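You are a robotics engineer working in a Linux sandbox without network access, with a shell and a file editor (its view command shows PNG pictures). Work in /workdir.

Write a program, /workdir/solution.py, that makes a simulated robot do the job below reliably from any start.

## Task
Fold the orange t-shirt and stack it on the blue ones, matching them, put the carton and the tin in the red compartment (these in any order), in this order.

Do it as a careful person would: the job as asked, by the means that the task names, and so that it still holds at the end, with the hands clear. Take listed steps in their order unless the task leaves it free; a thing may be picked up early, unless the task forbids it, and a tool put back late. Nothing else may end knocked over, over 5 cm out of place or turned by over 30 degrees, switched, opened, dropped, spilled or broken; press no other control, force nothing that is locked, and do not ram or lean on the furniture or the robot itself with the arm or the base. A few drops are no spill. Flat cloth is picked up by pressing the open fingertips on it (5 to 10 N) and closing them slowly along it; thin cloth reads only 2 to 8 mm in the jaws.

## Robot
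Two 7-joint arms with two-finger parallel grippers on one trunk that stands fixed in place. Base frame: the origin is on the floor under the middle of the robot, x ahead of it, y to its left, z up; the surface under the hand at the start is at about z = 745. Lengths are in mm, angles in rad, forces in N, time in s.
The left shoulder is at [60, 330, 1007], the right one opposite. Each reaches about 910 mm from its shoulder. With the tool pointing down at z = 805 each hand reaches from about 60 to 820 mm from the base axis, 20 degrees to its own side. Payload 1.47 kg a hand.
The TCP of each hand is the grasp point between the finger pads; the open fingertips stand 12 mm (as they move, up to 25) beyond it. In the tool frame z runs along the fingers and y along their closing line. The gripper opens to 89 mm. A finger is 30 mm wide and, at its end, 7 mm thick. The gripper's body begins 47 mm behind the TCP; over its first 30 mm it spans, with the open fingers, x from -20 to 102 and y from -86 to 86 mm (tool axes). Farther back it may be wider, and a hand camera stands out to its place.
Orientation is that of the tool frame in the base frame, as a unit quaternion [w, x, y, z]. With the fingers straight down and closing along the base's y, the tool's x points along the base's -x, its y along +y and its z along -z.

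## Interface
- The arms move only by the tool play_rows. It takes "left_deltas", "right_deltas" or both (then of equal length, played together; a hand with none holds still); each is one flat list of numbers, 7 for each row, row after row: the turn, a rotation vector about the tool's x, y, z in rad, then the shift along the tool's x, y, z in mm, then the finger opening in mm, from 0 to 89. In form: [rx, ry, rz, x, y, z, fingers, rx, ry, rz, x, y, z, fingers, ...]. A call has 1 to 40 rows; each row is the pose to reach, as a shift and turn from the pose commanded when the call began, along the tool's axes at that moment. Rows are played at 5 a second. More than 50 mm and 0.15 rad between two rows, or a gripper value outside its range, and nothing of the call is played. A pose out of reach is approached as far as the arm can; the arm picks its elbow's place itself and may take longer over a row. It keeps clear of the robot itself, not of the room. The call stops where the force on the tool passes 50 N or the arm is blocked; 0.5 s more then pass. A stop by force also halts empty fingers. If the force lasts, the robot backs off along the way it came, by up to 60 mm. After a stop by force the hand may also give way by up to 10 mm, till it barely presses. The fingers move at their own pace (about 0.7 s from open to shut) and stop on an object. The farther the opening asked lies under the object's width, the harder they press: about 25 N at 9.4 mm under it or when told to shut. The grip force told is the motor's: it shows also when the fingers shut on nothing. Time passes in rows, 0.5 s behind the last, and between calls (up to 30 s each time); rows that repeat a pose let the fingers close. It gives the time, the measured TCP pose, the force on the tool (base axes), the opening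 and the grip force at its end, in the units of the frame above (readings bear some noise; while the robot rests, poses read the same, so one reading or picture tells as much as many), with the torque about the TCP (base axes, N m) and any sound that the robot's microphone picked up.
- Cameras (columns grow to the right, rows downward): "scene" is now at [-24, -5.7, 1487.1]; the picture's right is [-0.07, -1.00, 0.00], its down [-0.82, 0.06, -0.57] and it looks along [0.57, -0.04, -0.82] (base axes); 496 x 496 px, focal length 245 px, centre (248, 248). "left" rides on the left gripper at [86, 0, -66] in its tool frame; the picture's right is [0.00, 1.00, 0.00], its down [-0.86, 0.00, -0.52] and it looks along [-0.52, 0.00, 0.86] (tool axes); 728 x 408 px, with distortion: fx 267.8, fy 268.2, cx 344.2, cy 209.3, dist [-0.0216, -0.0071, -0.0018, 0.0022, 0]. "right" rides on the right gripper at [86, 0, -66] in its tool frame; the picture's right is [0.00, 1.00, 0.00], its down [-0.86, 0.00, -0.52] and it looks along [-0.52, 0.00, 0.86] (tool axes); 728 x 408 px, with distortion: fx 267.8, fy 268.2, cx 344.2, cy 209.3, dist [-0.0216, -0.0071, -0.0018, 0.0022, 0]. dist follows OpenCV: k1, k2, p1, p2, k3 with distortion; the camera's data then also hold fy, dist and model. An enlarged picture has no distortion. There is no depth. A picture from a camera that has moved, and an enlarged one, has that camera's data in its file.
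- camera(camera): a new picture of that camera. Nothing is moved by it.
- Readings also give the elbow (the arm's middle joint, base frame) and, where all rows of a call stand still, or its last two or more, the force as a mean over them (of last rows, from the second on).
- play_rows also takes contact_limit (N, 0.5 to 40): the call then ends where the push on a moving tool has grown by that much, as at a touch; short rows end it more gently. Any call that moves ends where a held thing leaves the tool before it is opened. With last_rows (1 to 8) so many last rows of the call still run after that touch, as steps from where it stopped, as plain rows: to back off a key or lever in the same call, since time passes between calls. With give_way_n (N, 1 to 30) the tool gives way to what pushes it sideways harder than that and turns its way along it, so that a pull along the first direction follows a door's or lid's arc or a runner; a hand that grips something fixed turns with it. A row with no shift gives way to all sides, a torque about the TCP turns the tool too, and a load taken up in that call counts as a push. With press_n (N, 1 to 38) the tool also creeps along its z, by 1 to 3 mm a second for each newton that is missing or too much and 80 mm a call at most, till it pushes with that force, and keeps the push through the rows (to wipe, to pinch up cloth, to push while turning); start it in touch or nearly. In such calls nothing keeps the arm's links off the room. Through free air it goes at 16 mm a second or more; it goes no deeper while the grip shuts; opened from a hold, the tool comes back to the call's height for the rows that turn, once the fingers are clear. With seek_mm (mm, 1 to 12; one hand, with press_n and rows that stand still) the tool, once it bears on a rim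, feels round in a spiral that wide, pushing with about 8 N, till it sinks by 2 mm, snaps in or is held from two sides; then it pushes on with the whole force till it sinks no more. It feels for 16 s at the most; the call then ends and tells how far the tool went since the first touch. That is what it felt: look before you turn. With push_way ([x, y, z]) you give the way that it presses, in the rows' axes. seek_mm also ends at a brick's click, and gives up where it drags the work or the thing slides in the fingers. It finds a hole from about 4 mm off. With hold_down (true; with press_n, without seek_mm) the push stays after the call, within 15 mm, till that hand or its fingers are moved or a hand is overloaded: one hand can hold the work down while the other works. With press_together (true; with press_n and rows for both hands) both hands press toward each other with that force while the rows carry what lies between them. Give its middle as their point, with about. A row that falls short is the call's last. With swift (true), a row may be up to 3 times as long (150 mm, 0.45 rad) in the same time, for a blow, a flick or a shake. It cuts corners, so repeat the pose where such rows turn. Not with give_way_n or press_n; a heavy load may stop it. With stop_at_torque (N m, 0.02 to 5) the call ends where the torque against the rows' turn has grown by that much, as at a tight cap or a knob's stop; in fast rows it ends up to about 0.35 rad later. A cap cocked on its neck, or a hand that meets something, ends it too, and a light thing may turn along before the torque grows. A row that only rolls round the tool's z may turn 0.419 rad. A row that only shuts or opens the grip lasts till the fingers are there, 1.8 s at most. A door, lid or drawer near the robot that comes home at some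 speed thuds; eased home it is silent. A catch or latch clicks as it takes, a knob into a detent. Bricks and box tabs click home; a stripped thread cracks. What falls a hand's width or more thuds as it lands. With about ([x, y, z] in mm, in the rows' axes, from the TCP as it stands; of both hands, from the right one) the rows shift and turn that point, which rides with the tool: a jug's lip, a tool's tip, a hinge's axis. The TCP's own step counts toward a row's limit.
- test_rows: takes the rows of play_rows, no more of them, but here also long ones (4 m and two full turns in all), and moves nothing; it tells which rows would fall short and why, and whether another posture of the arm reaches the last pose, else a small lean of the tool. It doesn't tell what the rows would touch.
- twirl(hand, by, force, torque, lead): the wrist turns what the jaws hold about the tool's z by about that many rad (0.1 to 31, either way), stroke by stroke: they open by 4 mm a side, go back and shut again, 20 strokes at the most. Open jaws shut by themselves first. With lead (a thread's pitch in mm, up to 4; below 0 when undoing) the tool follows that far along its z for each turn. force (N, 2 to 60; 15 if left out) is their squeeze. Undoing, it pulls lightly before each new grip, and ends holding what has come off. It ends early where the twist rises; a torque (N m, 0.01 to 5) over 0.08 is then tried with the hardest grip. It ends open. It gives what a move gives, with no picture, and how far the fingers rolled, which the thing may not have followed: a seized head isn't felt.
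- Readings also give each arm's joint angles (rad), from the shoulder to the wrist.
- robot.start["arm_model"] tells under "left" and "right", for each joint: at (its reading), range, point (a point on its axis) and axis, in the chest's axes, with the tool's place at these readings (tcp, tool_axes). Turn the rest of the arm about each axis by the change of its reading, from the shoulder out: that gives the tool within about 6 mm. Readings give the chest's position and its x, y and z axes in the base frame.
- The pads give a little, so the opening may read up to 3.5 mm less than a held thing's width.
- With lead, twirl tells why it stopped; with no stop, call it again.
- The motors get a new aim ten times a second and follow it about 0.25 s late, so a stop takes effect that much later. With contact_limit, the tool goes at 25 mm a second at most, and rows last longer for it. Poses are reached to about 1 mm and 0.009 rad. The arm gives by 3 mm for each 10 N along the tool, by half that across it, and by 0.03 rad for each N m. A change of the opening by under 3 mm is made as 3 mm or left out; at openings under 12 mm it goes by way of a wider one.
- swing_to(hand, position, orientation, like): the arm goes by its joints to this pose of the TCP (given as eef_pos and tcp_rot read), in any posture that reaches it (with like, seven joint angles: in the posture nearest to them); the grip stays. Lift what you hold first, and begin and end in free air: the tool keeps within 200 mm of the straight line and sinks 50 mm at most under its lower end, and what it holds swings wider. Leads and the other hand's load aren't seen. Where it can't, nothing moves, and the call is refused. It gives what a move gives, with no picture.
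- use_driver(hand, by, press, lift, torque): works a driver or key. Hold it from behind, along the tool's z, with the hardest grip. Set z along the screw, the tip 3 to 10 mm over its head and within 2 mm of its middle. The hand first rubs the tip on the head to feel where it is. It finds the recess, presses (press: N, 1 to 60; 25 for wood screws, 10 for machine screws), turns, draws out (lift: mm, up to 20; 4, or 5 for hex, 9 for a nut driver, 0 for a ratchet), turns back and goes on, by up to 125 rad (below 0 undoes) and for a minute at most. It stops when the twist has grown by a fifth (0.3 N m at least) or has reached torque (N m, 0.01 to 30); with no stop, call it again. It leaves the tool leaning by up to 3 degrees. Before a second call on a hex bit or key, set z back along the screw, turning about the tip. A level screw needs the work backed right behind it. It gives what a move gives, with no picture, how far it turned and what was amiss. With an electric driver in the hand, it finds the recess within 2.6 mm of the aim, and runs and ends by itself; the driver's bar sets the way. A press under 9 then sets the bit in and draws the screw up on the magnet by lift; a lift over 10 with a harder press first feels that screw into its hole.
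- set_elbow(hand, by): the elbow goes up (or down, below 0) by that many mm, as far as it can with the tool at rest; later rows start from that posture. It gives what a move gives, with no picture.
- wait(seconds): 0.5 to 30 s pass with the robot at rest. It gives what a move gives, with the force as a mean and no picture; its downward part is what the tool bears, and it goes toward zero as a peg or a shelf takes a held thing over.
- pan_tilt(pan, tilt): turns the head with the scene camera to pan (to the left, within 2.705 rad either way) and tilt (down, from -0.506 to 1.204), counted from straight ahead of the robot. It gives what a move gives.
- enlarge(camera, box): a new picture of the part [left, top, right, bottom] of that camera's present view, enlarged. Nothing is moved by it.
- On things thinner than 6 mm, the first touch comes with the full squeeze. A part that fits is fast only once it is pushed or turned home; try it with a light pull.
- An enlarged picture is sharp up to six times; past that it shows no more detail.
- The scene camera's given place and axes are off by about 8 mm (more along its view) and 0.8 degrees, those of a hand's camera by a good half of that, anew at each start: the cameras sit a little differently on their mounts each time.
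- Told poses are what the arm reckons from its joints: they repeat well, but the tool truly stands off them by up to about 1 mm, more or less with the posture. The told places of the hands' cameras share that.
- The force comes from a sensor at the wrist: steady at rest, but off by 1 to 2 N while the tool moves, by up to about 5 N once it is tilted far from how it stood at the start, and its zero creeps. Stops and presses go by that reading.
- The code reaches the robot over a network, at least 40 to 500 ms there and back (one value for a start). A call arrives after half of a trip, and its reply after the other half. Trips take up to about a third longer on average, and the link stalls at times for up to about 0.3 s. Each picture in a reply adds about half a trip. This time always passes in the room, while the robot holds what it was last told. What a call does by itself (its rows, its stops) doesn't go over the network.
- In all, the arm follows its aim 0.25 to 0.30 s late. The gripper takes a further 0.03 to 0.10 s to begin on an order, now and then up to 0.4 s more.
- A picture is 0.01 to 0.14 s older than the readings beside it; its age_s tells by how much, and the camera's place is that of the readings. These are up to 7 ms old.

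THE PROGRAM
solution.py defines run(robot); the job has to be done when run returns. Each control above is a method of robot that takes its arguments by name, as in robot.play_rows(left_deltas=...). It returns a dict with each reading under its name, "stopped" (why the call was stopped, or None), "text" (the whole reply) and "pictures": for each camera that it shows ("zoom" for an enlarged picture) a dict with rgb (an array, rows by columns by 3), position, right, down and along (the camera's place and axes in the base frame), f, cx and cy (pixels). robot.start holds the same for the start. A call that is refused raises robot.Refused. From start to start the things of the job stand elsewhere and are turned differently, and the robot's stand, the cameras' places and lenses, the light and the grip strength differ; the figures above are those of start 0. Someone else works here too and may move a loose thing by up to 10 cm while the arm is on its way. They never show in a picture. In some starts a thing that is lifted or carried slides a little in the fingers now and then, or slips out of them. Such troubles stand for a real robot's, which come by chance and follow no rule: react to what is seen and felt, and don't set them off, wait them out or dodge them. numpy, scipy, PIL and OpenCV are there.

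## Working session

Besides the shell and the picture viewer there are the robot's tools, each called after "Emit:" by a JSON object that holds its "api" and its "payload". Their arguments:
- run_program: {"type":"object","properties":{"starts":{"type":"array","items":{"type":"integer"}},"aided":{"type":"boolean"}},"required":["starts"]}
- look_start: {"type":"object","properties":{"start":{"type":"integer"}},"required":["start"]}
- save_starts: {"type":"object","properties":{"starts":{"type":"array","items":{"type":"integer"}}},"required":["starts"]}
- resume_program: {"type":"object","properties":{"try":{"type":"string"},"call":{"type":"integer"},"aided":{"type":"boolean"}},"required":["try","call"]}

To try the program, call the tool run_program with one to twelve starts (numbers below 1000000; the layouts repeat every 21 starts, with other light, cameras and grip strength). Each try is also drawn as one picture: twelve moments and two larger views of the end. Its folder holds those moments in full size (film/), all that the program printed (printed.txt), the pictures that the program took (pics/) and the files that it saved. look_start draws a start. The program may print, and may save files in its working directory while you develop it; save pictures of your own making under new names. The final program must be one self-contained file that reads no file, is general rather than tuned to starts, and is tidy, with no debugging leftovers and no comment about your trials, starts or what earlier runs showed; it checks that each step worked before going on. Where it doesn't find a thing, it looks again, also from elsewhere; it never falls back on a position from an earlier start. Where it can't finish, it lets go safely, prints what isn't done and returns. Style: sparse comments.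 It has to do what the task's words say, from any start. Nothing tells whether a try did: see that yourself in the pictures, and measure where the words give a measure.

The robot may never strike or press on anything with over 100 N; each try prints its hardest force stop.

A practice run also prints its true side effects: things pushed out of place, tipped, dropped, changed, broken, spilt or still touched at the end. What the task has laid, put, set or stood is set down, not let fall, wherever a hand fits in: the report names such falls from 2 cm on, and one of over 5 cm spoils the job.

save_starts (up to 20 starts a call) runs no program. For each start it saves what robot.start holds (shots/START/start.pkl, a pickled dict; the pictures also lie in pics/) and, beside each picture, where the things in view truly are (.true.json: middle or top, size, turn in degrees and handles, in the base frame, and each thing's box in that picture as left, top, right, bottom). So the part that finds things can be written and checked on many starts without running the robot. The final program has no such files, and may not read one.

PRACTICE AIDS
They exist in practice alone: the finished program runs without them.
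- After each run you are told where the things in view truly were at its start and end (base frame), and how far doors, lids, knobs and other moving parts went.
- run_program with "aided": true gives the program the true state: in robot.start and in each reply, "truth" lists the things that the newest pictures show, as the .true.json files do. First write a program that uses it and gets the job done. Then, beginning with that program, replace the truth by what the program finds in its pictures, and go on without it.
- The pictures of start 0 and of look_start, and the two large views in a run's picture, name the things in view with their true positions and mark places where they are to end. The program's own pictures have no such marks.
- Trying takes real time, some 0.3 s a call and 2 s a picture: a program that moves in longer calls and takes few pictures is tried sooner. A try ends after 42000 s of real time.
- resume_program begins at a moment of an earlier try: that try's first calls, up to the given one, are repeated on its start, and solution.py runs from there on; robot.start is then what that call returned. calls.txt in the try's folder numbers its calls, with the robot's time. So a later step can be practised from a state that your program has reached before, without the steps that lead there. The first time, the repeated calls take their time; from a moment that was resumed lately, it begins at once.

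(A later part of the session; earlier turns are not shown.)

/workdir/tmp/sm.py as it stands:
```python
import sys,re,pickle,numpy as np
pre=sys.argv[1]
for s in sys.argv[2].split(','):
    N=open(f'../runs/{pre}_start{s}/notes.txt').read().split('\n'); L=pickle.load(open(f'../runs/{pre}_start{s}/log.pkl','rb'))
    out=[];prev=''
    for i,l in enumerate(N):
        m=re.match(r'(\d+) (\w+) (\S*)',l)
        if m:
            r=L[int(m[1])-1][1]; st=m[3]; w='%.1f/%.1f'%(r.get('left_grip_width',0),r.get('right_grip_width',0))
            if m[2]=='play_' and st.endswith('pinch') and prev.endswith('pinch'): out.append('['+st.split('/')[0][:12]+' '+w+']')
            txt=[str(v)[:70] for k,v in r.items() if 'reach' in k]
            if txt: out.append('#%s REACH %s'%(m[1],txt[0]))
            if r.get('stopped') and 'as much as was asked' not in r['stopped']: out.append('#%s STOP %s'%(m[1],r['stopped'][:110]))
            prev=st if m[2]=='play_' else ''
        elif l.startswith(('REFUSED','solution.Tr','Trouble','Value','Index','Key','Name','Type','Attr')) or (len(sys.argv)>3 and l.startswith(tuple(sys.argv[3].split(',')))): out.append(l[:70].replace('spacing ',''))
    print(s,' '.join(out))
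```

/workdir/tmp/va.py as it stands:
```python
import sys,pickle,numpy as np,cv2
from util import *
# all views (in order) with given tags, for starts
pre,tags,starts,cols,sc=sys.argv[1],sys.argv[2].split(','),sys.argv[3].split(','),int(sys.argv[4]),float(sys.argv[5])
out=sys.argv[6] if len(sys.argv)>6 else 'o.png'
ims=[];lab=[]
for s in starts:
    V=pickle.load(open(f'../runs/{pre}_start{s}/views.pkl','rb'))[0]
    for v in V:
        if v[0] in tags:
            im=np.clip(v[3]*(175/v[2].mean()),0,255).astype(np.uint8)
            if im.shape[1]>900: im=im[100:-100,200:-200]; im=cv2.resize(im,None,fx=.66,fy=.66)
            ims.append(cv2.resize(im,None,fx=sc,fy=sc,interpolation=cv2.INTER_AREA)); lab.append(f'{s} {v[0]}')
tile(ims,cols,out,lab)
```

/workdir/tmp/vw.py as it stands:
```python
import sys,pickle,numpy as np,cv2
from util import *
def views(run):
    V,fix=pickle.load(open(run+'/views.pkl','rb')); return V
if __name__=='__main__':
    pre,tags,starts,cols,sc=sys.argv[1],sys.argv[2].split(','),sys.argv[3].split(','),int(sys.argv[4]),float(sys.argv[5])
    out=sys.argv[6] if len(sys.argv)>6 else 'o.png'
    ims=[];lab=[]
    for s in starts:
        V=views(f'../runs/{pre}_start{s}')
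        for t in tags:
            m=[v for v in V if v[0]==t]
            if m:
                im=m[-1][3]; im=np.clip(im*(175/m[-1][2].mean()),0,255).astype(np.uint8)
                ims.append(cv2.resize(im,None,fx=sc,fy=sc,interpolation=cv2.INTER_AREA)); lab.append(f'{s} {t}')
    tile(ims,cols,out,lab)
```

Emit:
{"api": "run_program", "payload": {"starts": [9,11,12,13,15,16,17,19,0,1,2,3], "aided": true}}

```text
start 9: the program ran to its end; ended at 431 s after 220 calls; force stops 0; side effects: none; picture: runs/013_start9/film.png
truly, at the start (base frame, mm): orange t-shirt middle [698.0, 376.0, 777.0], its own corners (two of the hem, then the upper outer ends) [[627.0, 340.0, 746.0], [690.0, 376.0, 746.0], [783.0, 306.0, 746.0], [616.0, 424.0, 746.0]], the middle of its top edge [784.0, 390.0, 750.0], 20% lying open; carton middle [442.0, 365.0, 757.0], turned -70.0 degrees; red compartment top [628.0, -432.0, 750.0], turned -91.0 degrees; tin middle [312.0, 289.0, 758.0], turned -107.0 degrees; folded blue t-shirt middle [448.0, -429.0, 781.0], turned -91.0 degrees
truly, at the end (base frame, mm): orange t-shirt middle [440.0, -423.0, 804.0], its own corners (two of the hem, then the upper outer ends) [[540.0, -412.0, 806.0], [529.0, -432.0, 802.0], [478.0, -446.0, 799.0], [482.0, -471.0, 815.0]], the middle of its top edge [542.0, -406.0, 808.0], 26% lying open; carton middle [615.0, -367.0, 762.0], turned -90.0 degrees; red compartment top [629.0, -424.0, 750.0], turned -90.0 degrees; tin middle [623.0, -477.0, 763.0], turned -101.0 degrees; folded blue t-shirt middle [449.0, -423.0, 781.0], turned -90.0 degrees; gift tray middle [495.0, -424.0, 756.0], turned -90.0 degrees; folded blue t-shirt middle [455.0, -425.0, 760.0], turned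 -90.0 degrees

start 11: the program ran to its end; ended at 420 s after 217 calls; force stops 0; side effects: none; picture: runs/013_start11/film.png
truly, at the start (base frame, mm): orange t-shirt middle [627.0, 411.0, 777.0], its own corners (two of the hem, then the upper outer ends) [[551.0, 431.0, 746.0], [622.0, 417.0, 746.0], [645.0, 302.0, 746.0], [599.0, 501.0, 746.0]], the middle of its top edge [701.0, 364.0, 750.0], 20% lying open; carton middle [382.0, 340.0, 757.0], turned 6.0 degrees; red compartment top [574.0, -364.0, 750.0], turned -86.0 degrees; tin middle [294.0, 352.0, 758.0], turned -58.0 degrees
truly, at the end (base frame, mm): orange t-shirt middle [395.0, -382.0, 804.0], its own corners (two of the hem, then the upper outer ends) [[474.0, -359.0, 807.0], [482.0, -392.0, 800.0], [464.0, -364.0, 807.0], [458.0, -423.0, 809.0]], the middle of its top edge [495.0, -374.0, 794.0], 27% lying open; carton middle [564.0, -316.0, 762.0], turned 93.0 degrees; red compartment top [576.0, -365.0, 750.0], turned -86.0 degrees; tin middle [578.0, -426.0, 763.0], turned -42.0 degrees; folded blue t-shirt middle [396.0, -377.0, 781.0], turned -86.0 degrees; gift tray middle [442.0, -374.0, 756.0], turned -86.0 degrees; folded blue t-shirt middle [403.0, -374.0, 760.0], turned -86.0 degrees

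start 12: the program ran to its end; ended at 491 s after 225 calls; force stops 0; side effects: none; picture: runs/013_start12/film.png
truly, at the start (base frame, mm): orange t-shirt middle [691.0, 278.0, 777.0], its own corners (two of the hem, then the upper outer ends) [[614.0, 297.0, 746.0], [685.0, 283.0, 746.0], [708.0, 169.0, 746.0], [661.0, 368.0, 746.0]], the middle of its top edge [764.0, 231.0, 750.0], 20% lying open; carton middle [375.0, 286.0, 757.0], turned 76.0 degrees; red compartment top [577.0, -465.0, 750.0], turned -85.0 degrees; tin middle [285.0, 275.0, 758.0], turned -125.0 degrees
truly, at the end (base frame, mm): orange t-shirt middle [399.0, -486.0, 804.0], its own corners (two of the hem, then the upper outer ends) [[458.0, -489.0, 805.0], [493.0, -529.0, 805.0], [443.0, -489.0, 810.0], [455.0, -518.0, 814.0]], the middle of its top edge [495.0, -472.0, 798.0], 28% lying open; carton middle [375.0, 286.0, 757.0], turned 76.0 degrees; red compartment top [585.0, -464.0, 750.0], turned -85.0 degrees; tin middle [588.0, -523.0, 763.0], turned -120.0 degrees; folded blue t-shirt middle [406.0, -480.0, 781.0], turned -85.0 degrees; gift tray middle [452.0, -476.0, 756.0], turned -85.0 degrees; folded blue t-shirt middle [413.0, -477.0, 760.0], turned -85.0 degrees
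crash

start 13: the program ran to its end; ended at 153 s after 59 calls; force stops 0; side effects: none; picture: runs/013_start13/film.png
truly, at the start (base frame, mm): orange t-shirt middle [665.0, 196.0, 777.0], its own corners (two of the hem, then the upper outer ends) [[587.0, 180.0, 746.0], [658.0, 198.0, 746.0], [727.0, 104.0, 746.0], [600.0, 264.0, 746.0]], the middle of its top edge [751.0, 185.0, 750.0], 20% lying open; carton middle [388.0, 197.0, 757.0], turned -138.0 degrees; red compartment top [577.0, -470.0, 750.0], turned -89.0 degrees; tin middle [299.0, 256.0, 758.0], turned -98.0 degrees; folded blue t-shirt middle [397.0, -473.0, 781.0], turned -89.0 degrees; folded blue t-shirt middle [404.0, -473.0, 760.0], turned -89.0 degrees; gift tray middle [443.0, -472.0, 756.0], turned -89.0 degrees
truly, at the end (base frame, mm): orange t-shirt middle [474.0, -47.0, 752.0], its own corners (two of the hem, then the upper outer ends) [[306.0, -242.0, 760.0], [565.0, -256.0, 746.0], [654.0, 14.0, 748.0], [265.0, 82.0, 746.0]], the middle of its top edge [516.0, 61.0, 747.0], 81% lying open; carton middle [388.0, 197.0, 757.0], turned -138.0 degrees; red compartment top [577.0, -470.0, 750.0], turned -89.0 degrees; tin middle [299.0, 256.0, 758.0], turned -98.0 degrees; folded blue t-shirt middle [397.0, -473.0, 781.0], turned -89.0 degrees; gift tray middle [443.0, -472.0, 756.0], turned -89.0 degrees; folded blue t-shirt middle [404.0, -473.0, 760.0], turned -89.0 degrees

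start 15: the program ran to its end; ended at 421 s after 218 calls; force stops 0; side effects: none; picture: runs/013_start15/film.png
truly, at the start (base frame, mm): orange t-shirt middle [672.0, 324.0, 777.0], its own corners (two of the hem, then the upper outer ends) [[592.0, 328.0, 746.0], [666.0, 328.0, 746.0], [711.0, 221.0, 746.0], [625.0, 407.0, 746.0]], the middle of its top edge [753.0, 293.0, 750.0], 20% lying open; carton middle [431.0, 332.0, 757.0], turned -17.0 degrees; red compartment top [562.0, -391.0, 750.0], turned -93.0 degrees; tin middle [328.0, 305.0, 758.0], turned -105.0 degrees
truly, at the end (base frame, mm): orange t-shirt middle [388.0, -370.0, 805.0], its own corners (two of the hem, then the upper outer ends) [[442.0, -352.0, 804.0], [439.0, -408.0, 805.0], [442.0, -325.0, 804.0], [452.0, -424.0, 808.0]], the middle of its top edge [503.0, -383.0, 788.0], 27% lying open; carton middle [563.0, -331.0, 762.0], turned -94.0 degrees; red compartment top [567.0, -387.0, 750.0], turned -93.0 degrees; tin middle [562.0, -442.0, 763.0], turned -121.0 degrees; folded blue t-shirt middle [387.0, -376.0, 781.0], turned -93.0 degrees; gift tray middle [433.0, -379.0, 756.0], turned -93.0 degrees; folded blue t-shirt middle [391.0, -380.0, 760.0], turned -93.0 degrees

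start 16: the program ran to its end; ended at 508 s after 218 calls; force stops 0; side effects: none; picture: runs/013_start16/film.png
truly, at the start (base frame, mm): orange t-shirt middle [729.0, 184.0, 777.0], its own corners (two of the hem, then the upper outer ends) [[655.0, 153.0, 746.0], [721.0, 185.0, 746.0], [809.0, 108.0, 746.0], [651.0, 238.0, 746.0]], the middle of its top edge [815.0, 191.0, 750.0], 21% lying open; carton middle [525.0, 166.0, 757.0], turned -166.0 degrees; red compartment top [670.0, -550.0, 750.0], turned -79.0 degrees; tin middle [420.0, 148.0, 758.0], turned -101.0 degrees
truly, at the end (base frame, mm): orange t-shirt middle [490.0, -592.0, 804.0], its own corners (two of the hem, then the upper outer ends) [[553.0, -579.0, 804.0], [567.0, -603.0, 801.0], [568.0, -630.0, 804.0], [558.0, -625.0, 814.0]], the middle of its top edge [593.0, -566.0, 793.0], 27% lying open; carton middle [649.0, -506.0, 762.0], turned -79.0 degrees; red compartment top [671.0, -551.0, 750.0], turned -79.0 degrees; tin middle [678.0, -613.0, 763.0], turned -103.0 degrees; folded blue t-shirt middle [494.0, -585.0, 781.0], turned -79.0 degrees; folded blue t-shirt middle [500.0, -580.0, 760.0], turned -79.0 degrees; gift tray middle [539.0, -576.0, 756.0], turned -79.0 degrees

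start 17: the program ran to its end; ended at 437 s after 223 calls; force stops 0; side effects: none; picture: runs/013_start17/film.png
truly, at the start (base frame, mm): orange t-shirt middle [697.0, 306.0, 777.0], its own corners (two of the hem, then the upper outer ends) [[618.0, 318.0, 746.0], [691.0, 310.0, 746.0], [724.0, 198.0, 746.0], [660.0, 393.0, 746.0]], the middle of its top edge [774.0, 266.0, 750.0], 20% lying open; carton middle [509.0, 294.0, 757.0], turned 113.0 degrees; red compartment top [657.0, -475.0, 750.0], turned -90.0 degrees; tin middle [363.0, 240.0, 758.0], turned -91.0 degrees
truly, at the end (base frame, mm): orange t-shirt middle [475.0, -459.0, 805.0], its own corners (two of the hem, then the upper outer ends) [[543.0, -445.0, 804.0], [572.0, -502.0, 800.0], [511.0, -490.0, 799.0], [548.0, -505.0, 810.0]], the middle of its top edge [576.0, -461.0, 793.0], 26% lying open; carton middle [649.0, -407.0, 762.0], turned 90.0 degrees; red compartment top [657.0, -465.0, 750.0], turned -90.0 degrees; tin middle [655.0, -517.0, 763.0], turned -91.0 degrees; folded blue t-shirt middle [477.0, -466.0, 781.0], turned -90.0 degrees; folded blue t-shirt middle [482.0, -467.0, 760.0], turned -90.0 degrees; gift tray middle [523.0, -466.0, 756.0], turned -90.0 degrees

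start 19: the program ran to its end; ended at 416 s after 185 calls; force stops 0; side effects: none; picture: runs/013_start19/film.png
truly, at the start (base frame, mm): orange t-shirt middle [733.0, 57.0, 777.0], its own corners (two of the hem, then the upper outer ends) [[659.0, 87.0, 746.0], [728.0, 63.0, 746.0], [736.0, -53.0, 746.0], [715.0, 150.0, 746.0]], the middle of its top edge [799.0, 1.0, 750.0], 21% lying open; carton middle [431.0, 101.0, 757.0], turned 16.0 degrees; red compartment top [634.0, -633.0, 750.0], turned -92.0 degrees; tin middle [340.0, 67.0, 758.0], turned -93.0 degrees; folded blue t-shirt middle [454.0, -627.0, 781.0], turned -92.0 degrees; gift tray middle [500.0, -629.0, 756.0], turned -92.0 degrees; folded blue t-shirt middle [459.0, -630.0, 760.0], turned -92.0 degrees
truly, at the end (base frame, mm): orange t-shirt middle [451.0, -647.0, 805.0], its own corners (two of the hem, then the upper outer ends) [[514.0, -641.0, 802.0], [509.0, -661.0, 800.0], [484.0, -671.0, 808.0], [520.0, -687.0, 813.0]], the middle of its top edge [564.0, -641.0, 793.0], 28% lying open; carton middle [627.0, -600.0, 762.0], turned 88.0 degrees; red compartment top [633.0, -642.0, 750.0], turned -91.0 degrees; tin middle [633.0, -710.0, 763.0], turned -123.0 degrees; folded blue t-shirt middle [453.0, -637.0, 781.0], turned -91.0 degrees; gift tray middle [499.0, -638.0, 756.0], turned -91.0 degrees; folded blue t-shirt middle [458.0, -640.0, 760.0], turned -91.0 degrees

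start 0: the program ran to its end; ended at 412 s after 207 calls; force stops 0; side effects: none; picture: runs/013_start0/film.png
truly, at the start (base frame, mm): orange t-shirt middle [657.0, 272.0, 777.0], its own corners (two of the hem, then the upper outer ends) [[578.0, 278.0, 746.0], [651.0, 276.0, 746.0], [693.0, 167.0, 746.0], [613.0, 356.0, 746.0]], the middle of its top edge [737.0, 238.0, 750.0], 21% lying open; carton middle [389.0, 164.0, 757.0], turned 0.0 degrees; red compartment top [561.0, -519.0, 750.0], turned -86.0 degrees; tin middle [281.0, 200.0, 758.0], turned -113.0 degrees
truly, at the end (base frame, mm): orange t-shirt middle [387.0, -535.0, 805.0], its own corners (two of the hem, then the upper outer ends) [[465.0, -518.0, 804.0], [479.0, -558.0, 801.0], [435.0, -563.0, 800.0], [447.0, -577.0, 816.0]], the middle of its top edge [488.0, -516.0, 793.0], 26% lying open; carton middle [556.0, -475.0, 762.0], turned 92.0 degrees; red compartment top [565.0, -521.0, 750.0], turned -87.0 degrees; tin middle [569.0, -584.0, 763.0], turned 84.0 degrees; folded blue t-shirt middle [385.0, -531.0, 781.0], turned -87.0 degrees; gift tray middle [431.0, -528.0, 756.0], turned -87.0 degrees; folded blue t-shirt middle [392.0, -529.0, 760.0], turned -87.0 degrees

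start 1: the program ran to its end; ended at 248 s after 94 calls; force stops 0; side effects: none; picture: runs/013_start1/film.png
truly, at the start (base frame, mm): orange t-shirt middle [584.0, 223.0, 777.0], its own corners (two of the hem, then the upper outer ends) [[510.0, 195.0, 746.0], [577.0, 224.0, 746.0], [660.0, 142.0, 746.0], [509.0, 280.0, 746.0]], the middle of its top edge [671.0, 226.0, 750.0], 21% lying open; carton middle [408.0, 127.0, 757.0], turned 75.0 degrees; red compartment top [576.0, -590.0, 750.0], turned -96.0 degrees; tin middle [277.0, 171.0, 758.0], turned -82.0 degrees
truly, at the end (base frame, mm): orange t-shirt middle [519.0, 34.0, 761.0], its own corners (two of the hem, then the upper outer ends) [[523.0, 108.0, 760.0], [549.0, 97.0, 753.0], [479.0, 89.0, 754.0], [589.0, 67.0, 760.0]], the middle of its top edge [531.0, 40.0, 777.0], 22% lying open; carton middle [408.0, 127.0, 757.0], turned 75.0 degrees; red compartment top [576.0, -590.0, 750.0], turned -96.0 degrees; tin middle [277.0, 171.0, 758.0], turned -82.0 degrees; folded blue t-shirt middle [397.0, -572.0, 781.0], turned -96.0 degrees; gift tray middle [443.0, -577.0, 756.0], turned -96.0 degrees; folded blue t-shirt middle [401.0, -578.0, 760.0], turned -96.0 degrees

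start 2: the program ran to its end; ended at 467 s after 220 calls; force stops 0; side effects: none; picture: runs/013_start2/film.png
truly, at the start (base frame, mm): orange t-shirt middle [735.0, 321.0, 777.0], its own corners (two of the hem, then the upper outer ends) [[658.0, 304.0, 746.0], [728.0, 323.0, 746.0], [800.0, 231.0, 746.0], [669.0, 388.0, 746.0]], the middle of its top edge [822.0, 311.0, 750.0], 21% lying open; carton middle [470.0, 251.0, 757.0], turned -170.0 degrees; red compartment top [607.0, -425.0, 750.0], turned -90.0 degrees; tin middle [384.0, 328.0, 758.0], turned -70.0 degrees
truly, at the end (base frame, mm): orange t-shirt middle [432.0, -450.0, 803.0], its own corners (two of the hem, then the upper outer ends) [[482.0, -436.0, 800.0], [509.0, -478.0, 798.0], [506.0, -420.0, 794.0], [519.0, -475.0, 802.0]], the middle of its top edge [549.0, -456.0, 787.0], 29% lying open; carton middle [594.0, -389.0, 769.0], turned -89.0 degrees; red compartment top [610.0, -432.0, 750.0], turned -89.0 degrees; tin middle [602.0, -500.0, 763.0], turned -26.0 degrees; folded blue t-shirt middle [430.0, -434.0, 781.0], turned -89.0 degrees; gift tray middle [476.0, -434.0, 756.0], turned -89.0 degrees; folded blue t-shirt middle [436.0, -435.0, 760.0], turned -89.0 degrees

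start 3: the program ran to its end; ended at 300 s after 109 calls; force stops 0; side effects: none; picture: runs/013_start3/film.png
truly, at the start (base frame, mm): orange t-shirt middle [693.0, 149.0, 777.0], its own corners (two of the hem, then the upper outer ends) [[618.0, 124.0, 746.0], [686.0, 151.0, 746.0], [767.0, 67.0, 746.0], [620.0, 209.0, 746.0]], the middle of its top edge [780.0, 150.0, 750.0], 20% lying open; carton middle [381.0, 123.0, 757.0], turned -125.0 degrees; red compartment top [566.0, -589.0, 750.0], turned -94.0 degrees; tin middle [294.0, 145.0, 758.0], turned -98.0 degrees
truly, at the end (base frame, mm): orange t-shirt middle [437.0, -96.0, 752.0], its own corners (two of the hem, then the upper outer ends) [[469.0, 108.0, 768.0], [503.0, 103.0, 753.0], [600.0, -205.0, 755.0], [451.0, -216.0, 752.0]], the middle of its top edge [372.0, -276.0, 747.0], 60% lying open; carton middle [381.0, 123.0, 757.0], turned -124.0 degrees; red compartment top [566.0, -589.0, 750.0], turned -94.0 degrees; tin middle [294.0, 145.0, 758.0], turned -98.0 degrees; folded blue t-shirt middle [386.0, -576.0, 781.0], turned -94.0 degrees; gift tray middle [432.0, -580.0, 756.0], turned -94.0 degrees; folded blue t-shirt middle [391.0, -581.0, 760.0], turned -94.0 degrees
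```

Emit:
{"api": "run_program", "payload": {"starts": [25,26,27,28,29,30,31,32,33,34,35,36], "aided": true}}

```text
start 25: the program ran to its end; ended at 243 s after 93 calls; force stops 0; side effects: none; picture: runs/014_start25/film.png
truly, at the start (base frame, mm): orange t-shirt middle [694.0, 264.0, 777.0], its own corners (two of the hem, then the upper outer ends) [[615.0, 260.0, 746.0], [687.0, 268.0, 746.0], [743.0, 165.0, 746.0], [639.0, 342.0, 746.0]], the middle of its top edge [778.0, 241.0, 750.0], 21% lying open; carton middle [505.0, 174.0, 757.0], turned 158.0 degrees; red compartment top [670.0, -536.0, 750.0], turned -92.0 degrees; tin middle [373.0, 223.0, 758.0], turned -80.0 degrees
truly, at the end (base frame, mm): orange t-shirt middle [554.0, -75.0, 752.0], its own corners (two of the hem, then the upper outer ends) [[345.0, 78.0, 757.0], [604.0, 142.0, 747.0], [781.0, -62.0, 746.0], [399.0, -266.0, 764.0]], the middle of its top edge [639.0, -222.0, 747.0], 83% lying open; carton middle [505.0, 174.0, 757.0], turned 158.0 degrees; red compartment top [670.0, -536.0, 750.0], turned -92.0 degrees; tin middle [373.0, 223.0, 758.0], turned -80.0 degrees; folded blue t-shirt middle [490.0, -530.0, 781.0], turned -92.0 degrees; folded blue t-shirt middle [495.0, -533.0, 760.0], turned -92.0 degrees; gift tray middle [536.0, -532.0, 756.0], turned -92.0 degrees

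start 26: the program ran to its end; ended at 290 s after 110 calls; force stops 0; side effects: none; picture: runs/014_start26/film.png
truly, at the start (base frame, mm): orange t-shirt middle [663.0, 222.0, 777.0], its own corners (two of the hem, then the upper outer ends) [[588.0, 248.0, 746.0], [658.0, 227.0, 746.0], [671.0, 111.0, 746.0], [642.0, 314.0, 746.0]], the middle of its top edge [732.0, 169.0, 750.0], 20% lying open; carton middle [435.0, 224.0, 757.0], turned 93.0 degrees; red compartment top [571.0, -489.0, 750.0], turned -92.0 degrees; tin middle [283.0, 269.0, 758.0], turned -94.0 degrees
truly, at the end (base frame, mm): orange t-shirt middle [409.0, -69.0, 751.0], its own corners (two of the hem, then the upper outer ends) [[619.0, -155.0, 752.0], [529.0, 72.0, 759.0], [286.0, 153.0, 761.0], [370.0, -327.0, 755.0]], the middle of its top edge [395.0, -75.0, 751.0], 69% lying open; carton middle [435.0, 224.0, 757.0], turned 93.0 degrees; red compartment top [571.0, -489.0, 750.0], turned -92.0 degrees; tin middle [283.0, 269.0, 758.0], turned -94.0 degrees; folded blue t-shirt middle [391.0, -482.0, 781.0], turned -92.0 degrees; gift tray middle [437.0, -484.0, 756.0], turned -92.0 degrees; folded blue t-shirt middle [395.0, -485.0, 760.0], turned -92.0 degrees

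start 27: the program ran to its end; ended at 179 s after 69 calls; force stops 0; side effects: none; picture: runs/014_start27/film.png
truly, at the start (base frame, mm): orange t-shirt middle [653.0, 277.0, 777.0], its own corners (two of the hem, then the upper outer ends) [[577.0, 300.0, 746.0], [648.0, 282.0, 746.0], [666.0, 167.0, 746.0], [628.0, 368.0, 746.0]], the middle of its top edge [724.0, 227.0, 750.0], 20% lying open; carton middle [432.0, 264.0, 757.0], turned -21.0 degrees; red compartment top [571.0, -478.0, 750.0], turned -91.0 degrees; tin middle [334.0, 256.0, 758.0], turned -97.0 degrees
truly, at the end (base frame, mm): orange t-shirt middle [511.0, -89.0, 750.0], its own corners (two of the hem, then the upper outer ends) [[298.0, 60.0, 751.0], [287.0, -236.0, 755.0], [606.0, -309.0, 759.0], [646.0, 90.0, 746.0]], the middle of its top edge [702.0, -84.0, 747.0], 90% lying open; carton middle [432.0, 264.0, 757.0], turned -21.0 degrees; red compartment top [571.0, -478.0, 750.0], turned -91.0 degrees; tin middle [334.0, 256.0, 758.0], turned -97.0 degrees; folded blue t-shirt middle [391.0, -475.0, 781.0], turned -91.0 degrees; gift tray middle [437.0, -476.0, 756.0], turned -91.0 degrees; folded blue t-shirt middle [396.0, -477.0, 760.0], turned -91.0 degrees

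start 28: the program ran to its end; ended at 230 s after 83 calls; force stops 0; side effects: none; picture: runs/014_start28/film.png
truly, at the start (base frame, mm): orange t-shirt middle [723.0, 288.0, 777.0], its own corners (two of the hem, then the upper outer ends) [[644.0, 277.0, 746.0], [716.0, 291.0, 746.0], [780.0, 193.0, 746.0], [662.0, 360.0, 746.0]], the middle of its top edge [809.0, 272.0, 750.0], 20% lying open; carton middle [486.0, 326.0, 757.0], turned -70.0 degrees; red compartment top [611.0, -451.0, 750.0], turned -99.0 degrees; tin middle [377.0, 308.0, 758.0], turned -98.0 degrees
truly, at the end (base frame, mm): orange t-shirt middle [503.0, -71.0, 749.0], its own corners (two of the hem, then the upper outer ends) [[291.0, 83.0, 759.0], [284.0, -211.0, 764.0], [610.0, -307.0, 753.0], [623.0, 149.0, 747.0]], the middle of its top edge [695.0, -74.0, 747.0], 94% lying open; carton middle [486.0, 326.0, 757.0], turned -70.0 degrees; red compartment top [611.0, -451.0, 750.0], turned -99.0 degrees; tin middle [377.0, 308.0, 758.0], turned -98.0 degrees; folded blue t-shirt middle [433.0, -423.0, 781.0], turned -99.0 degrees; gift tray middle [479.0, -430.0, 756.0], turned -99.0 degrees; folded blue t-shirt middle [437.0, -431.0, 760.0], turned -99.0 degrees

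start 29: the program ran to its end; ended at 280 s after 101 calls; force stops 0; side effects: none; picture: runs/014_start29/film.png
truly, at the start (base frame, mm): orange t-shirt middle [703.0, 184.0, 777.0], its own corners (two of the hem, then the upper outer ends) [[624.0, 172.0, 746.0], [696.0, 186.0, 746.0], [761.0, 89.0, 746.0], [641.0, 255.0, 746.0]], the middle of its top edge [789.0, 169.0, 750.0], 21% lying open; carton middle [437.0, 217.0, 757.0], turned 93.0 degrees; red compartment top [633.0, -534.0, 750.0], turned -91.0 degrees; tin middle [358.0, 211.0, 758.0], turned -62.0 degrees
truly, at the end (base frame, mm): orange t-shirt middle [430.0, -50.0, 753.0], its own corners (two of the hem, then the upper outer ends) [[354.0, -284.0, 747.0], [593.0, -229.0, 747.0], [576.0, 70.0, 753.0], [395.0, 48.0, 746.0]], the middle of its top edge [349.0, 117.0, 748.0], 63% lying open; carton middle [437.0, 217.0, 757.0], turned 93.0 degrees; red compartment top [633.0, -534.0, 750.0], turned -91.0 degrees; tin middle [358.0, 211.0, 758.0], turned -62.0 degrees; folded blue t-shirt middle [454.0, -529.0, 781.0], turned -91.0 degrees; folded blue t-shirt middle [458.0, -532.0, 760.0], turned -91.0 degrees; gift tray middle [500.0, -531.0, 756.0], turned -91.0 degrees

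start 30: the program ran to its end; ended at 830 s after 273 calls; force stops 0; side effects: none; picture: runs/014_start30/film.png
truly, at the start (base frame, mm): orange t-shirt middle [698.0, 376.0, 777.0], its own corners (two of the hem, then the upper outer ends) [[627.0, 339.0, 746.0], [690.0, 376.0, 746.0], [783.0, 306.0, 746.0], [616.0, 424.0, 746.0]], the middle of its top edge [784.0, 389.0, 750.0], 20% lying open; carton middle [442.0, 365.0, 757.0], turned -70.0 degrees; red compartment top [628.0, -432.0, 750.0], turned -91.0 degrees; tin middle [312.0, 289.0, 758.0], turned -107.0 degrees
truly, at the end (base frame, mm): orange t-shirt middle [449.0, -87.0, 755.0], its own corners (two of the hem, then the upper outer ends) [[551.0, 125.0, 747.0], [361.0, 111.0, 754.0], [438.0, -210.0, 778.0], [594.0, -137.0, 751.0]], the middle of its top edge [384.0, -184.0, 747.0], 68% lying open; carton middle [442.0, 365.0, 757.0], turned -70.0 degrees; red compartment top [628.0, -432.0, 750.0], turned -91.0 degrees; tin middle [312.0, 289.0, 758.0], turned -107.0 degrees; folded blue t-shirt middle [448.0, -429.0, 781.0], turned -91.0 degrees; folded blue t-shirt middle [452.0, -431.0, 760.0], turned -91.0 degrees; gift tray middle [494.0, -430.0, 756.0], turned -91.0 degrees

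start 31: the program ran to its end; ended at 304 s after 114 calls; force stops 0; side effects: none; picture: runs/014_start31/film.png
truly, at the start (base frame, mm): orange t-shirt middle [668.0, 290.0, 777.0], its own corners (two of the hem, then the upper outer ends) [[592.0, 314.0, 746.0], [663.0, 295.0, 746.0], [679.0, 180.0, 746.0], [644.0, 381.0, 746.0]], the middle of its top edge [739.0, 239.0, 750.0], 21% lying open; carton middle [408.0, 244.0, 757.0], turned -95.0 degrees; red compartment top [557.0, -475.0, 750.0], turned -90.0 degrees; tin middle [325.0, 260.0, 758.0], turned -56.0 degrees
truly, at the end (base frame, mm): orange t-shirt middle [511.0, -60.0, 750.0], its own corners (two of the hem, then the upper outer ends) [[283.0, 67.0, 747.0], [291.0, -218.0, 760.0], [616.0, -226.0, 746.0], [615.0, 85.0, 746.0]], the middle of its top edge [702.0, -43.0, 747.0], 90% lying open; carton middle [408.0, 244.0, 757.0], turned -95.0 degrees; red compartment top [557.0, -475.0, 750.0], turned -90.0 degrees; tin middle [325.0, 260.0, 758.0], turned -56.0 degrees; folded blue t-shirt middle [377.0, -475.0, 781.0], turned -90.0 degrees; gift tray middle [423.0, -475.0, 756.0], turned -90.0 degrees; folded blue t-shirt middle [383.0, -476.0, 760.0], turned -90.0 degrees

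start 32: the program ran to its end; ended at 370 s after 149 calls; force stops 0; side effects: none; picture: runs/014_start32/film.png
truly, at the start (base frame, mm): orange t-shirt middle [628.0, 411.0, 777.0], its own corners (two of the hem, then the upper outer ends) [[551.0, 431.0, 746.0], [622.0, 416.0, 746.0], [645.0, 302.0, 746.0], [599.0, 501.0, 746.0]], the middle of its top edge [701.0, 364.0, 750.0], 20% lying open; carton middle [382.0, 339.0, 757.0], turned 6.0 degrees; red compartment top [573.0, -365.0, 750.0], turned -86.0 degrees; tin middle [295.0, 352.0, 758.0], turned -58.0 degrees
truly, at the end (base frame, mm): orange t-shirt middle [462.0, -4.0, 750.0], its own corners (two of the hem, then the upper outer ends) [[244.0, 150.0, 757.0], [249.0, -154.0, 762.0], [580.0, -227.0, 754.0], [569.0, 164.0, 748.0]], the middle of its top edge [655.0, 5.0, 747.0], 89% lying open; carton middle [382.0, 339.0, 757.0], turned 6.0 degrees; red compartment top [573.0, -365.0, 750.0], turned -86.0 degrees; tin middle [295.0, 352.0, 758.0], turned -58.0 degrees; folded blue t-shirt middle [394.0, -377.0, 781.0], turned -86.0 degrees; gift tray middle [440.0, -374.0, 756.0], turned -86.0 degrees; folded blue t-shirt middle [401.0, -375.0, 760.0], turned -86.0 degrees

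start 33: the program ran to its end; ended at 466 s after 173 calls; force stops 0; side effects: none; picture: runs/014_start33/film.png
truly, at the start (base frame, mm): orange t-shirt middle [691.0, 278.0, 777.0], its own corners (two of the hem, then the upper outer ends) [[613.0, 298.0, 746.0], [685.0, 284.0, 746.0], [708.0, 169.0, 746.0], [661.0, 368.0, 746.0]], the middle of its top edge [764.0, 232.0, 750.0], 20% lying open; carton middle [375.0, 287.0, 757.0], turned 76.0 degrees; red compartment top [577.0, -465.0, 750.0], turned -85.0 degrees; tin middle [285.0, 275.0, 758.0], turned -125.0 degrees
truly, at the end (base frame, mm): orange t-shirt middle [495.0, -49.0, 750.0], its own corners (two of the hem, then the upper outer ends) [[284.0, 79.0, 759.0], [293.0, -197.0, 756.0], [623.0, -258.0, 756.0], [569.0, 90.0, 746.0]], the middle of its top edge [681.0, -31.0, 750.0], 92% lying open; carton middle [375.0, 287.0, 757.0], turned 76.0 degrees; red compartment top [577.0, -465.0, 750.0], turned -85.0 degrees; tin middle [285.0, 275.0, 758.0], turned -125.0 degrees; folded blue t-shirt middle [398.0, -482.0, 781.0], turned -85.0 degrees; gift tray middle [444.0, -478.0, 756.0], turned -85.0 degrees; folded blue t-shirt middle [405.0, -479.0, 760.0], turned -85.0 degrees

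start 34: the program ran to its end; ended at 498 s after 186 calls; force stops 0; side effects: none; picture: runs/014_start34/film.png
truly, at the start (base frame, mm): orange t-shirt middle [665.0, 196.0, 777.0], its own corners (two of the hem, then the upper outer ends) [[587.0, 180.0, 746.0], [658.0, 198.0, 746.0], [727.0, 104.0, 746.0], [600.0, 264.0, 746.0]], the middle of its top edge [751.0, 185.0, 750.0], 20% lying open; carton middle [388.0, 197.0, 757.0], turned -138.0 degrees; red compartment top [577.0, -470.0, 750.0], turned -89.0 degrees; tin middle [299.0, 256.0, 758.0], turned -98.0 degrees
truly, at the end (base frame, mm): orange t-shirt middle [518.0, -73.0, 751.0], its own corners (two of the hem, then the upper outer ends) [[293.0, 48.0, 747.0], [300.0, -205.0, 756.0], [631.0, -130.0, 761.0], [604.0, 92.0, 746.0]], the middle of its top edge [716.0, -86.0, 747.0], 83% lying open; carton middle [388.0, 197.0, 757.0], turned -138.0 degrees; red compartment top [577.0, -470.0, 750.0], turned -89.0 degrees; tin middle [299.0, 256.0, 758.0], turned -98.0 degrees; folded blue t-shirt middle [397.0, -473.0, 781.0], turned -89.0 degrees; gift tray middle [443.0, -472.0, 756.0], turned -89.0 degrees; folded blue t-shirt middle [404.0, -473.0, 760.0], turned -89.0 degrees

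start 35: the program ran to its end; ended at 502 s after 187 calls; force stops 0; side effects: none; picture: runs/014_start35/film.png
truly, at the start (base frame, mm): orange t-shirt middle [713.0, 245.0, 777.0], its own corners (two of the hem, then the upper outer ends) [[633.0, 248.0, 746.0], [706.0, 249.0, 746.0], [753.0, 142.0, 746.0], [665.0, 327.0, 746.0]], the middle of its top edge [794.0, 215.0, 750.0], 20% lying open; carton middle [460.0, 168.0, 757.0], turned 36.0 degrees; red compartment top [614.0, -529.0, 750.0], turned -89.0 degrees; tin middle [350.0, 233.0, 758.0], turned -106.0 degrees
truly, at the end (base frame, mm): orange t-shirt middle [520.0, -104.0, 750.0], its own corners (two of the hem, then the upper outer ends) [[311.0, 52.0, 767.0], [306.0, -257.0, 756.0], [639.0, -302.0, 748.0], [638.0, 80.0, 746.0]], the middle of its top edge [711.0, -101.0, 747.0], 89% lying open; carton middle [460.0, 168.0, 757.0], turned 36.0 degrees; red compartment top [614.0, -529.0, 750.0], turned -89.0 degrees; tin middle [350.0, 233.0, 758.0], turned -106.0 degrees; folded blue t-shirt middle [434.0, -531.0, 781.0], turned -89.0 degrees; gift tray middle [480.0, -531.0, 756.0], turned -89.0 degrees; folded blue t-shirt middle [441.0, -532.0, 760.0], turned -89.0 degrees

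start 36: the program ran to its end; ended at 461 s after 166 calls; force stops 0; side effects: none; picture: runs/014_start36/film.png
truly, at the start (base frame, mm): orange t-shirt middle [672.0, 324.0, 777.0], its own corners (two of the hem, then the upper outer ends) [[592.0, 328.0, 746.0], [666.0, 328.0, 746.0], [711.0, 221.0, 746.0], [625.0, 407.0, 746.0]], the middle of its top edge [753.0, 293.0, 750.0], 20% lying open; carton middle [431.0, 332.0, 757.0], turned -17.0 degrees; red compartment top [562.0, -391.0, 750.0], turned -93.0 degrees; tin middle [328.0, 305.0, 758.0], turned -105.0 degrees
truly, at the end (base frame, mm): orange t-shirt middle [493.0, 27.0, 753.0], its own corners (two of the hem, then the upper outer ends) [[611.0, 244.0, 753.0], [710.0, 14.0, 754.0], [469.0, -111.0, 755.0], [341.0, 131.0, 765.0]], the middle of its top edge [363.0, -67.0, 756.0], 72% lying open; carton middle [431.0, 332.0, 757.0], turned -17.0 degrees; red compartment top [562.0, -391.0, 750.0], turned -93.0 degrees; tin middle [328.0, 305.0, 758.0], turned -105.0 degrees; gift tray middle [428.0, -385.0, 756.0], turned -93.0 degrees; folded blue t-shirt middle [382.0, -382.0, 781.0], turned -93.0 degrees; folded blue t-shirt middle [387.0, -385.0, 760.0], turned -93.0 degrees
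```

```bash
cd /workdir; ls runs | tail -26 | tr '\n' ' '; cd tmp; sed -i "s/st.split('\/')\[0\]\[:12\]/[x for x in st.split('\/') if x not in('take','pinch','spread','stack','turn_over')][0].replace('hang_by_','')[:5]/" sm.py; python sm.py 013 9,11,12,13,15,16,17,19,0,1,2,3 bundle,stacked,TROUBLE,in | cut -c1-700; ls -l --time-style=full-iso ../runs/013_start9/printed.txt ../runs/014_start25/printed.txt ../runs/014_start30/printed.txt | cut -c30-
```

```text
011_start7 011_start8 013_start0 013_start1 013_start11 013_start12 013_start13 013_start15 013_start16 013_start17 013_start19 013_start2 013_start3 013_start9 014_start25 014_start26 014_start27 014_start28 014_start29 014_start30 014_start31 014_start32 014_start33 014_start34 014_start35 014_start36 9 [drag_ 3.6/0.0] [tips 3.6/5.8] [hem 2.9/8.3] [first 3.2/3.6] [secon 3.6/2.2] [fold_ 1.1/4.3] [fold_ 36.4/4.3] [fold_ 43.2/4.3] [fold_ 4.0/4.3] bundle True 179 221 0.9 bundle True 179 221 0.9 [lay_o 6.5/7.2] bundle True 199 226 0.84 stacked [ -88. -115.] [108. 116.] 0.05 in tin [-53.  -2.] in carton [ 53. -11.]
11 REFUSED swing_to it found no way there; nothing moved #1 REACH row 22 (row 22: the arm would meet the other arm; short by 4.0 mm and  [drag_ 4.8/0.0] [tips 3.6/7.2] [hem 6.0/2.4] [hem 6.0/30.4] [hem 6.0/37.6] [hem 6.0/3.6] [first 4.0/4.0] [secon 2.9/1.6] [fold_ 4.8/5.2] bundle True 185 233 0.9 bundle True 186 233 0.9 [lay_o 7.2/7.2] bundle True 206 231 0.85 stacked [-113. -109.] [ 95. 121.] 0.04 in tin [-61.   0.] in carton [49. -7.]
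12 [drag_ 4.0/0.0] [tips 4.0/7.5] [hem 2.9/2.9] [first 4.4/3.6] [secon 1.6/2.3] [fold_ 8.8/3.2] bundle True 182 225 0.9 bundle True 182 225 0.9 [lay_o 7.5/6.4] bundle True 219 229 0.84 stacked [-114. -108.] [105. 121.] 0.01 [lay_o 8.5/7.2] bundle True 223 229 0.83 stacked [-123. -108.] [100. 122.] 0.02 in tin [-59.  -0.]
13 [drag_ 4.5/0.0] [tips 3.6/8.7] [tips 3.6/3.6] TROUBLE the hands would meet
15 [drag_ 3.6/0.0] [tips 3.6/4.0] [hem 2.3/2.3] [hem 30.4/31.4] [hem 37.6/38.0] [hem 3.6/3.6] [first 3.6/3.6] [secon 2.6/2.0] [fold_ 2.3/4.0] bundle True 183 231 0.86 bundle True 184 232 0.85 [lay_o 7.6/7.6] bundle True 191 241 0.91 stacked [ -89. -110.] [101. 131.] -0.01 in tin [-56.  -0.] in carton [56. -7.]
16 [drag_ 0.0/0.0] [drag_ 36.0/0.0] [drag_ 42.8/0.0] [drag_ 2.7/0.0] [tips 4.1/3.7] [hem 6.5/7.5] [first 3.7/3.7] [secon 2.7/2.0] [fold_ 4.4/6.5] bundle True 180 234 0.89 bundle True 181 234 0.89 [lay_o 8.5/6.5] bundle True 204 230 0.86 stacked [-106. -114.] [ 98. 116.] -0.02 in tin [-63.  -1.] in carton [ 48. -10.]
17 [drag_ 4.1/0.0] [tips 3.6/4.1] [hem 6.8/2.4] [hem 6.8/30.4] [hem 6.8/38.4] [hem 6.8/8.8] [first 2.7/4.4] [secon 2.4/2.7] [fold_ 8.3/5.6] bundle True 192 217 0.88 bundle True 193 217 0.88 [lay_o 7.1/6.5] bundle True 198 224 0.89 stacked [ -88. -108.] [110. 118.] 0.01 in tin [-54.  -0.] in carton [56. -7.]
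19 [drag_ 3.6/0.0] [tips 2.9/4.4] [hem 6.8/2.9] [first 3.6/3.9] [secon 4.4/2.3] [fold_ 3.1/4.7] bundle True 182 242 0.9 bundle True 182 242 0.9 [lay_o 7.5/7.5] bundle True 199 242 0.85 stacked [-101. -113.] [ 99. 129.] 0.01 in tin [-68.   2.] in carton [42. -6.]
0 [drag_ 3.6/0.0] [tips 3.6/5.6] [hem 8.4/4.4] [first 6.8/3.6] [secon 2.4/2.0] [fold_ 5.6/4.0] bundle True 196 196 0.86 bundle True 197 196 0.86 [lay_o 7.6/7.2] bundle True 199 223 0.88 stacked [-101. -107.] [ 99. 117.] 0.01 REFUSED swing_to it found no way there; nothing moved #136 REACH row 19 (row 19: the arm would meet the other arm; short by 11.0 mm and #144 STOP stopped in row 12 (right hand): the held thing left the tool; the commanded pose is now the measured one in tin [-62.   1.] in carton [47. -7.]
1 [drag_ 2.8/0.0] [tips 3.9/5.5] [hem 2.8/8.1] [first 3.2/3.7] [secon 3.7/2.1] [fold_ 2.3/6.0] bundle True 204 189 0.9 TROUBLE the half is not folded neatly
2 [drag_ 3.5/0.0] [tips 3.2/5.5] [hem 7.5/3.5] [first 3.5/4.3] [secon 2.3/2.3] #78 REACH row 4 (row 4: the arm would meet the robot's body; short by 12.0 mm an [fold_ 4.3/8.4] bundle True 198 209 0.86 bundle True 198 209 0.86 [lay_o 6.4/7.2] bundle True 208 236 0.85 stacked [-119. -109.] [ 89. 128.] -0.02 in tin [-68.  -3.] in carton [41. -9.]
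3 [drag_ 3.1/0.0] [tips 3.1/7.9] [hem 3.1/6.0] [tips 3.1/3.1] [hem 6.7/6.5] [first 4.1/4.3] [secon 2.9/1.2] TROUBLE the second side is not folded neatly
27-01-01 00:58:11.805488696 +0000 ../runs/013_start9/printed.txt
27-01-01 02:20:10.492643664 +0000 ../runs/014_start25/printed.txt
27-01-01 02:20:12.762854147 +0000 ../runs/014_start30/printed.txt
```

```bash
cd /workdir/tmp; python vw.py 013 top 9,11,12,15,16,17,19,0,2 5 0.85 o1.png; python va.py 013 flat,side1,side2,half 9,11,12,13,15,16,17,19,0,1,2,3 8 0.4 o2.png
```

```text
(no output)
```

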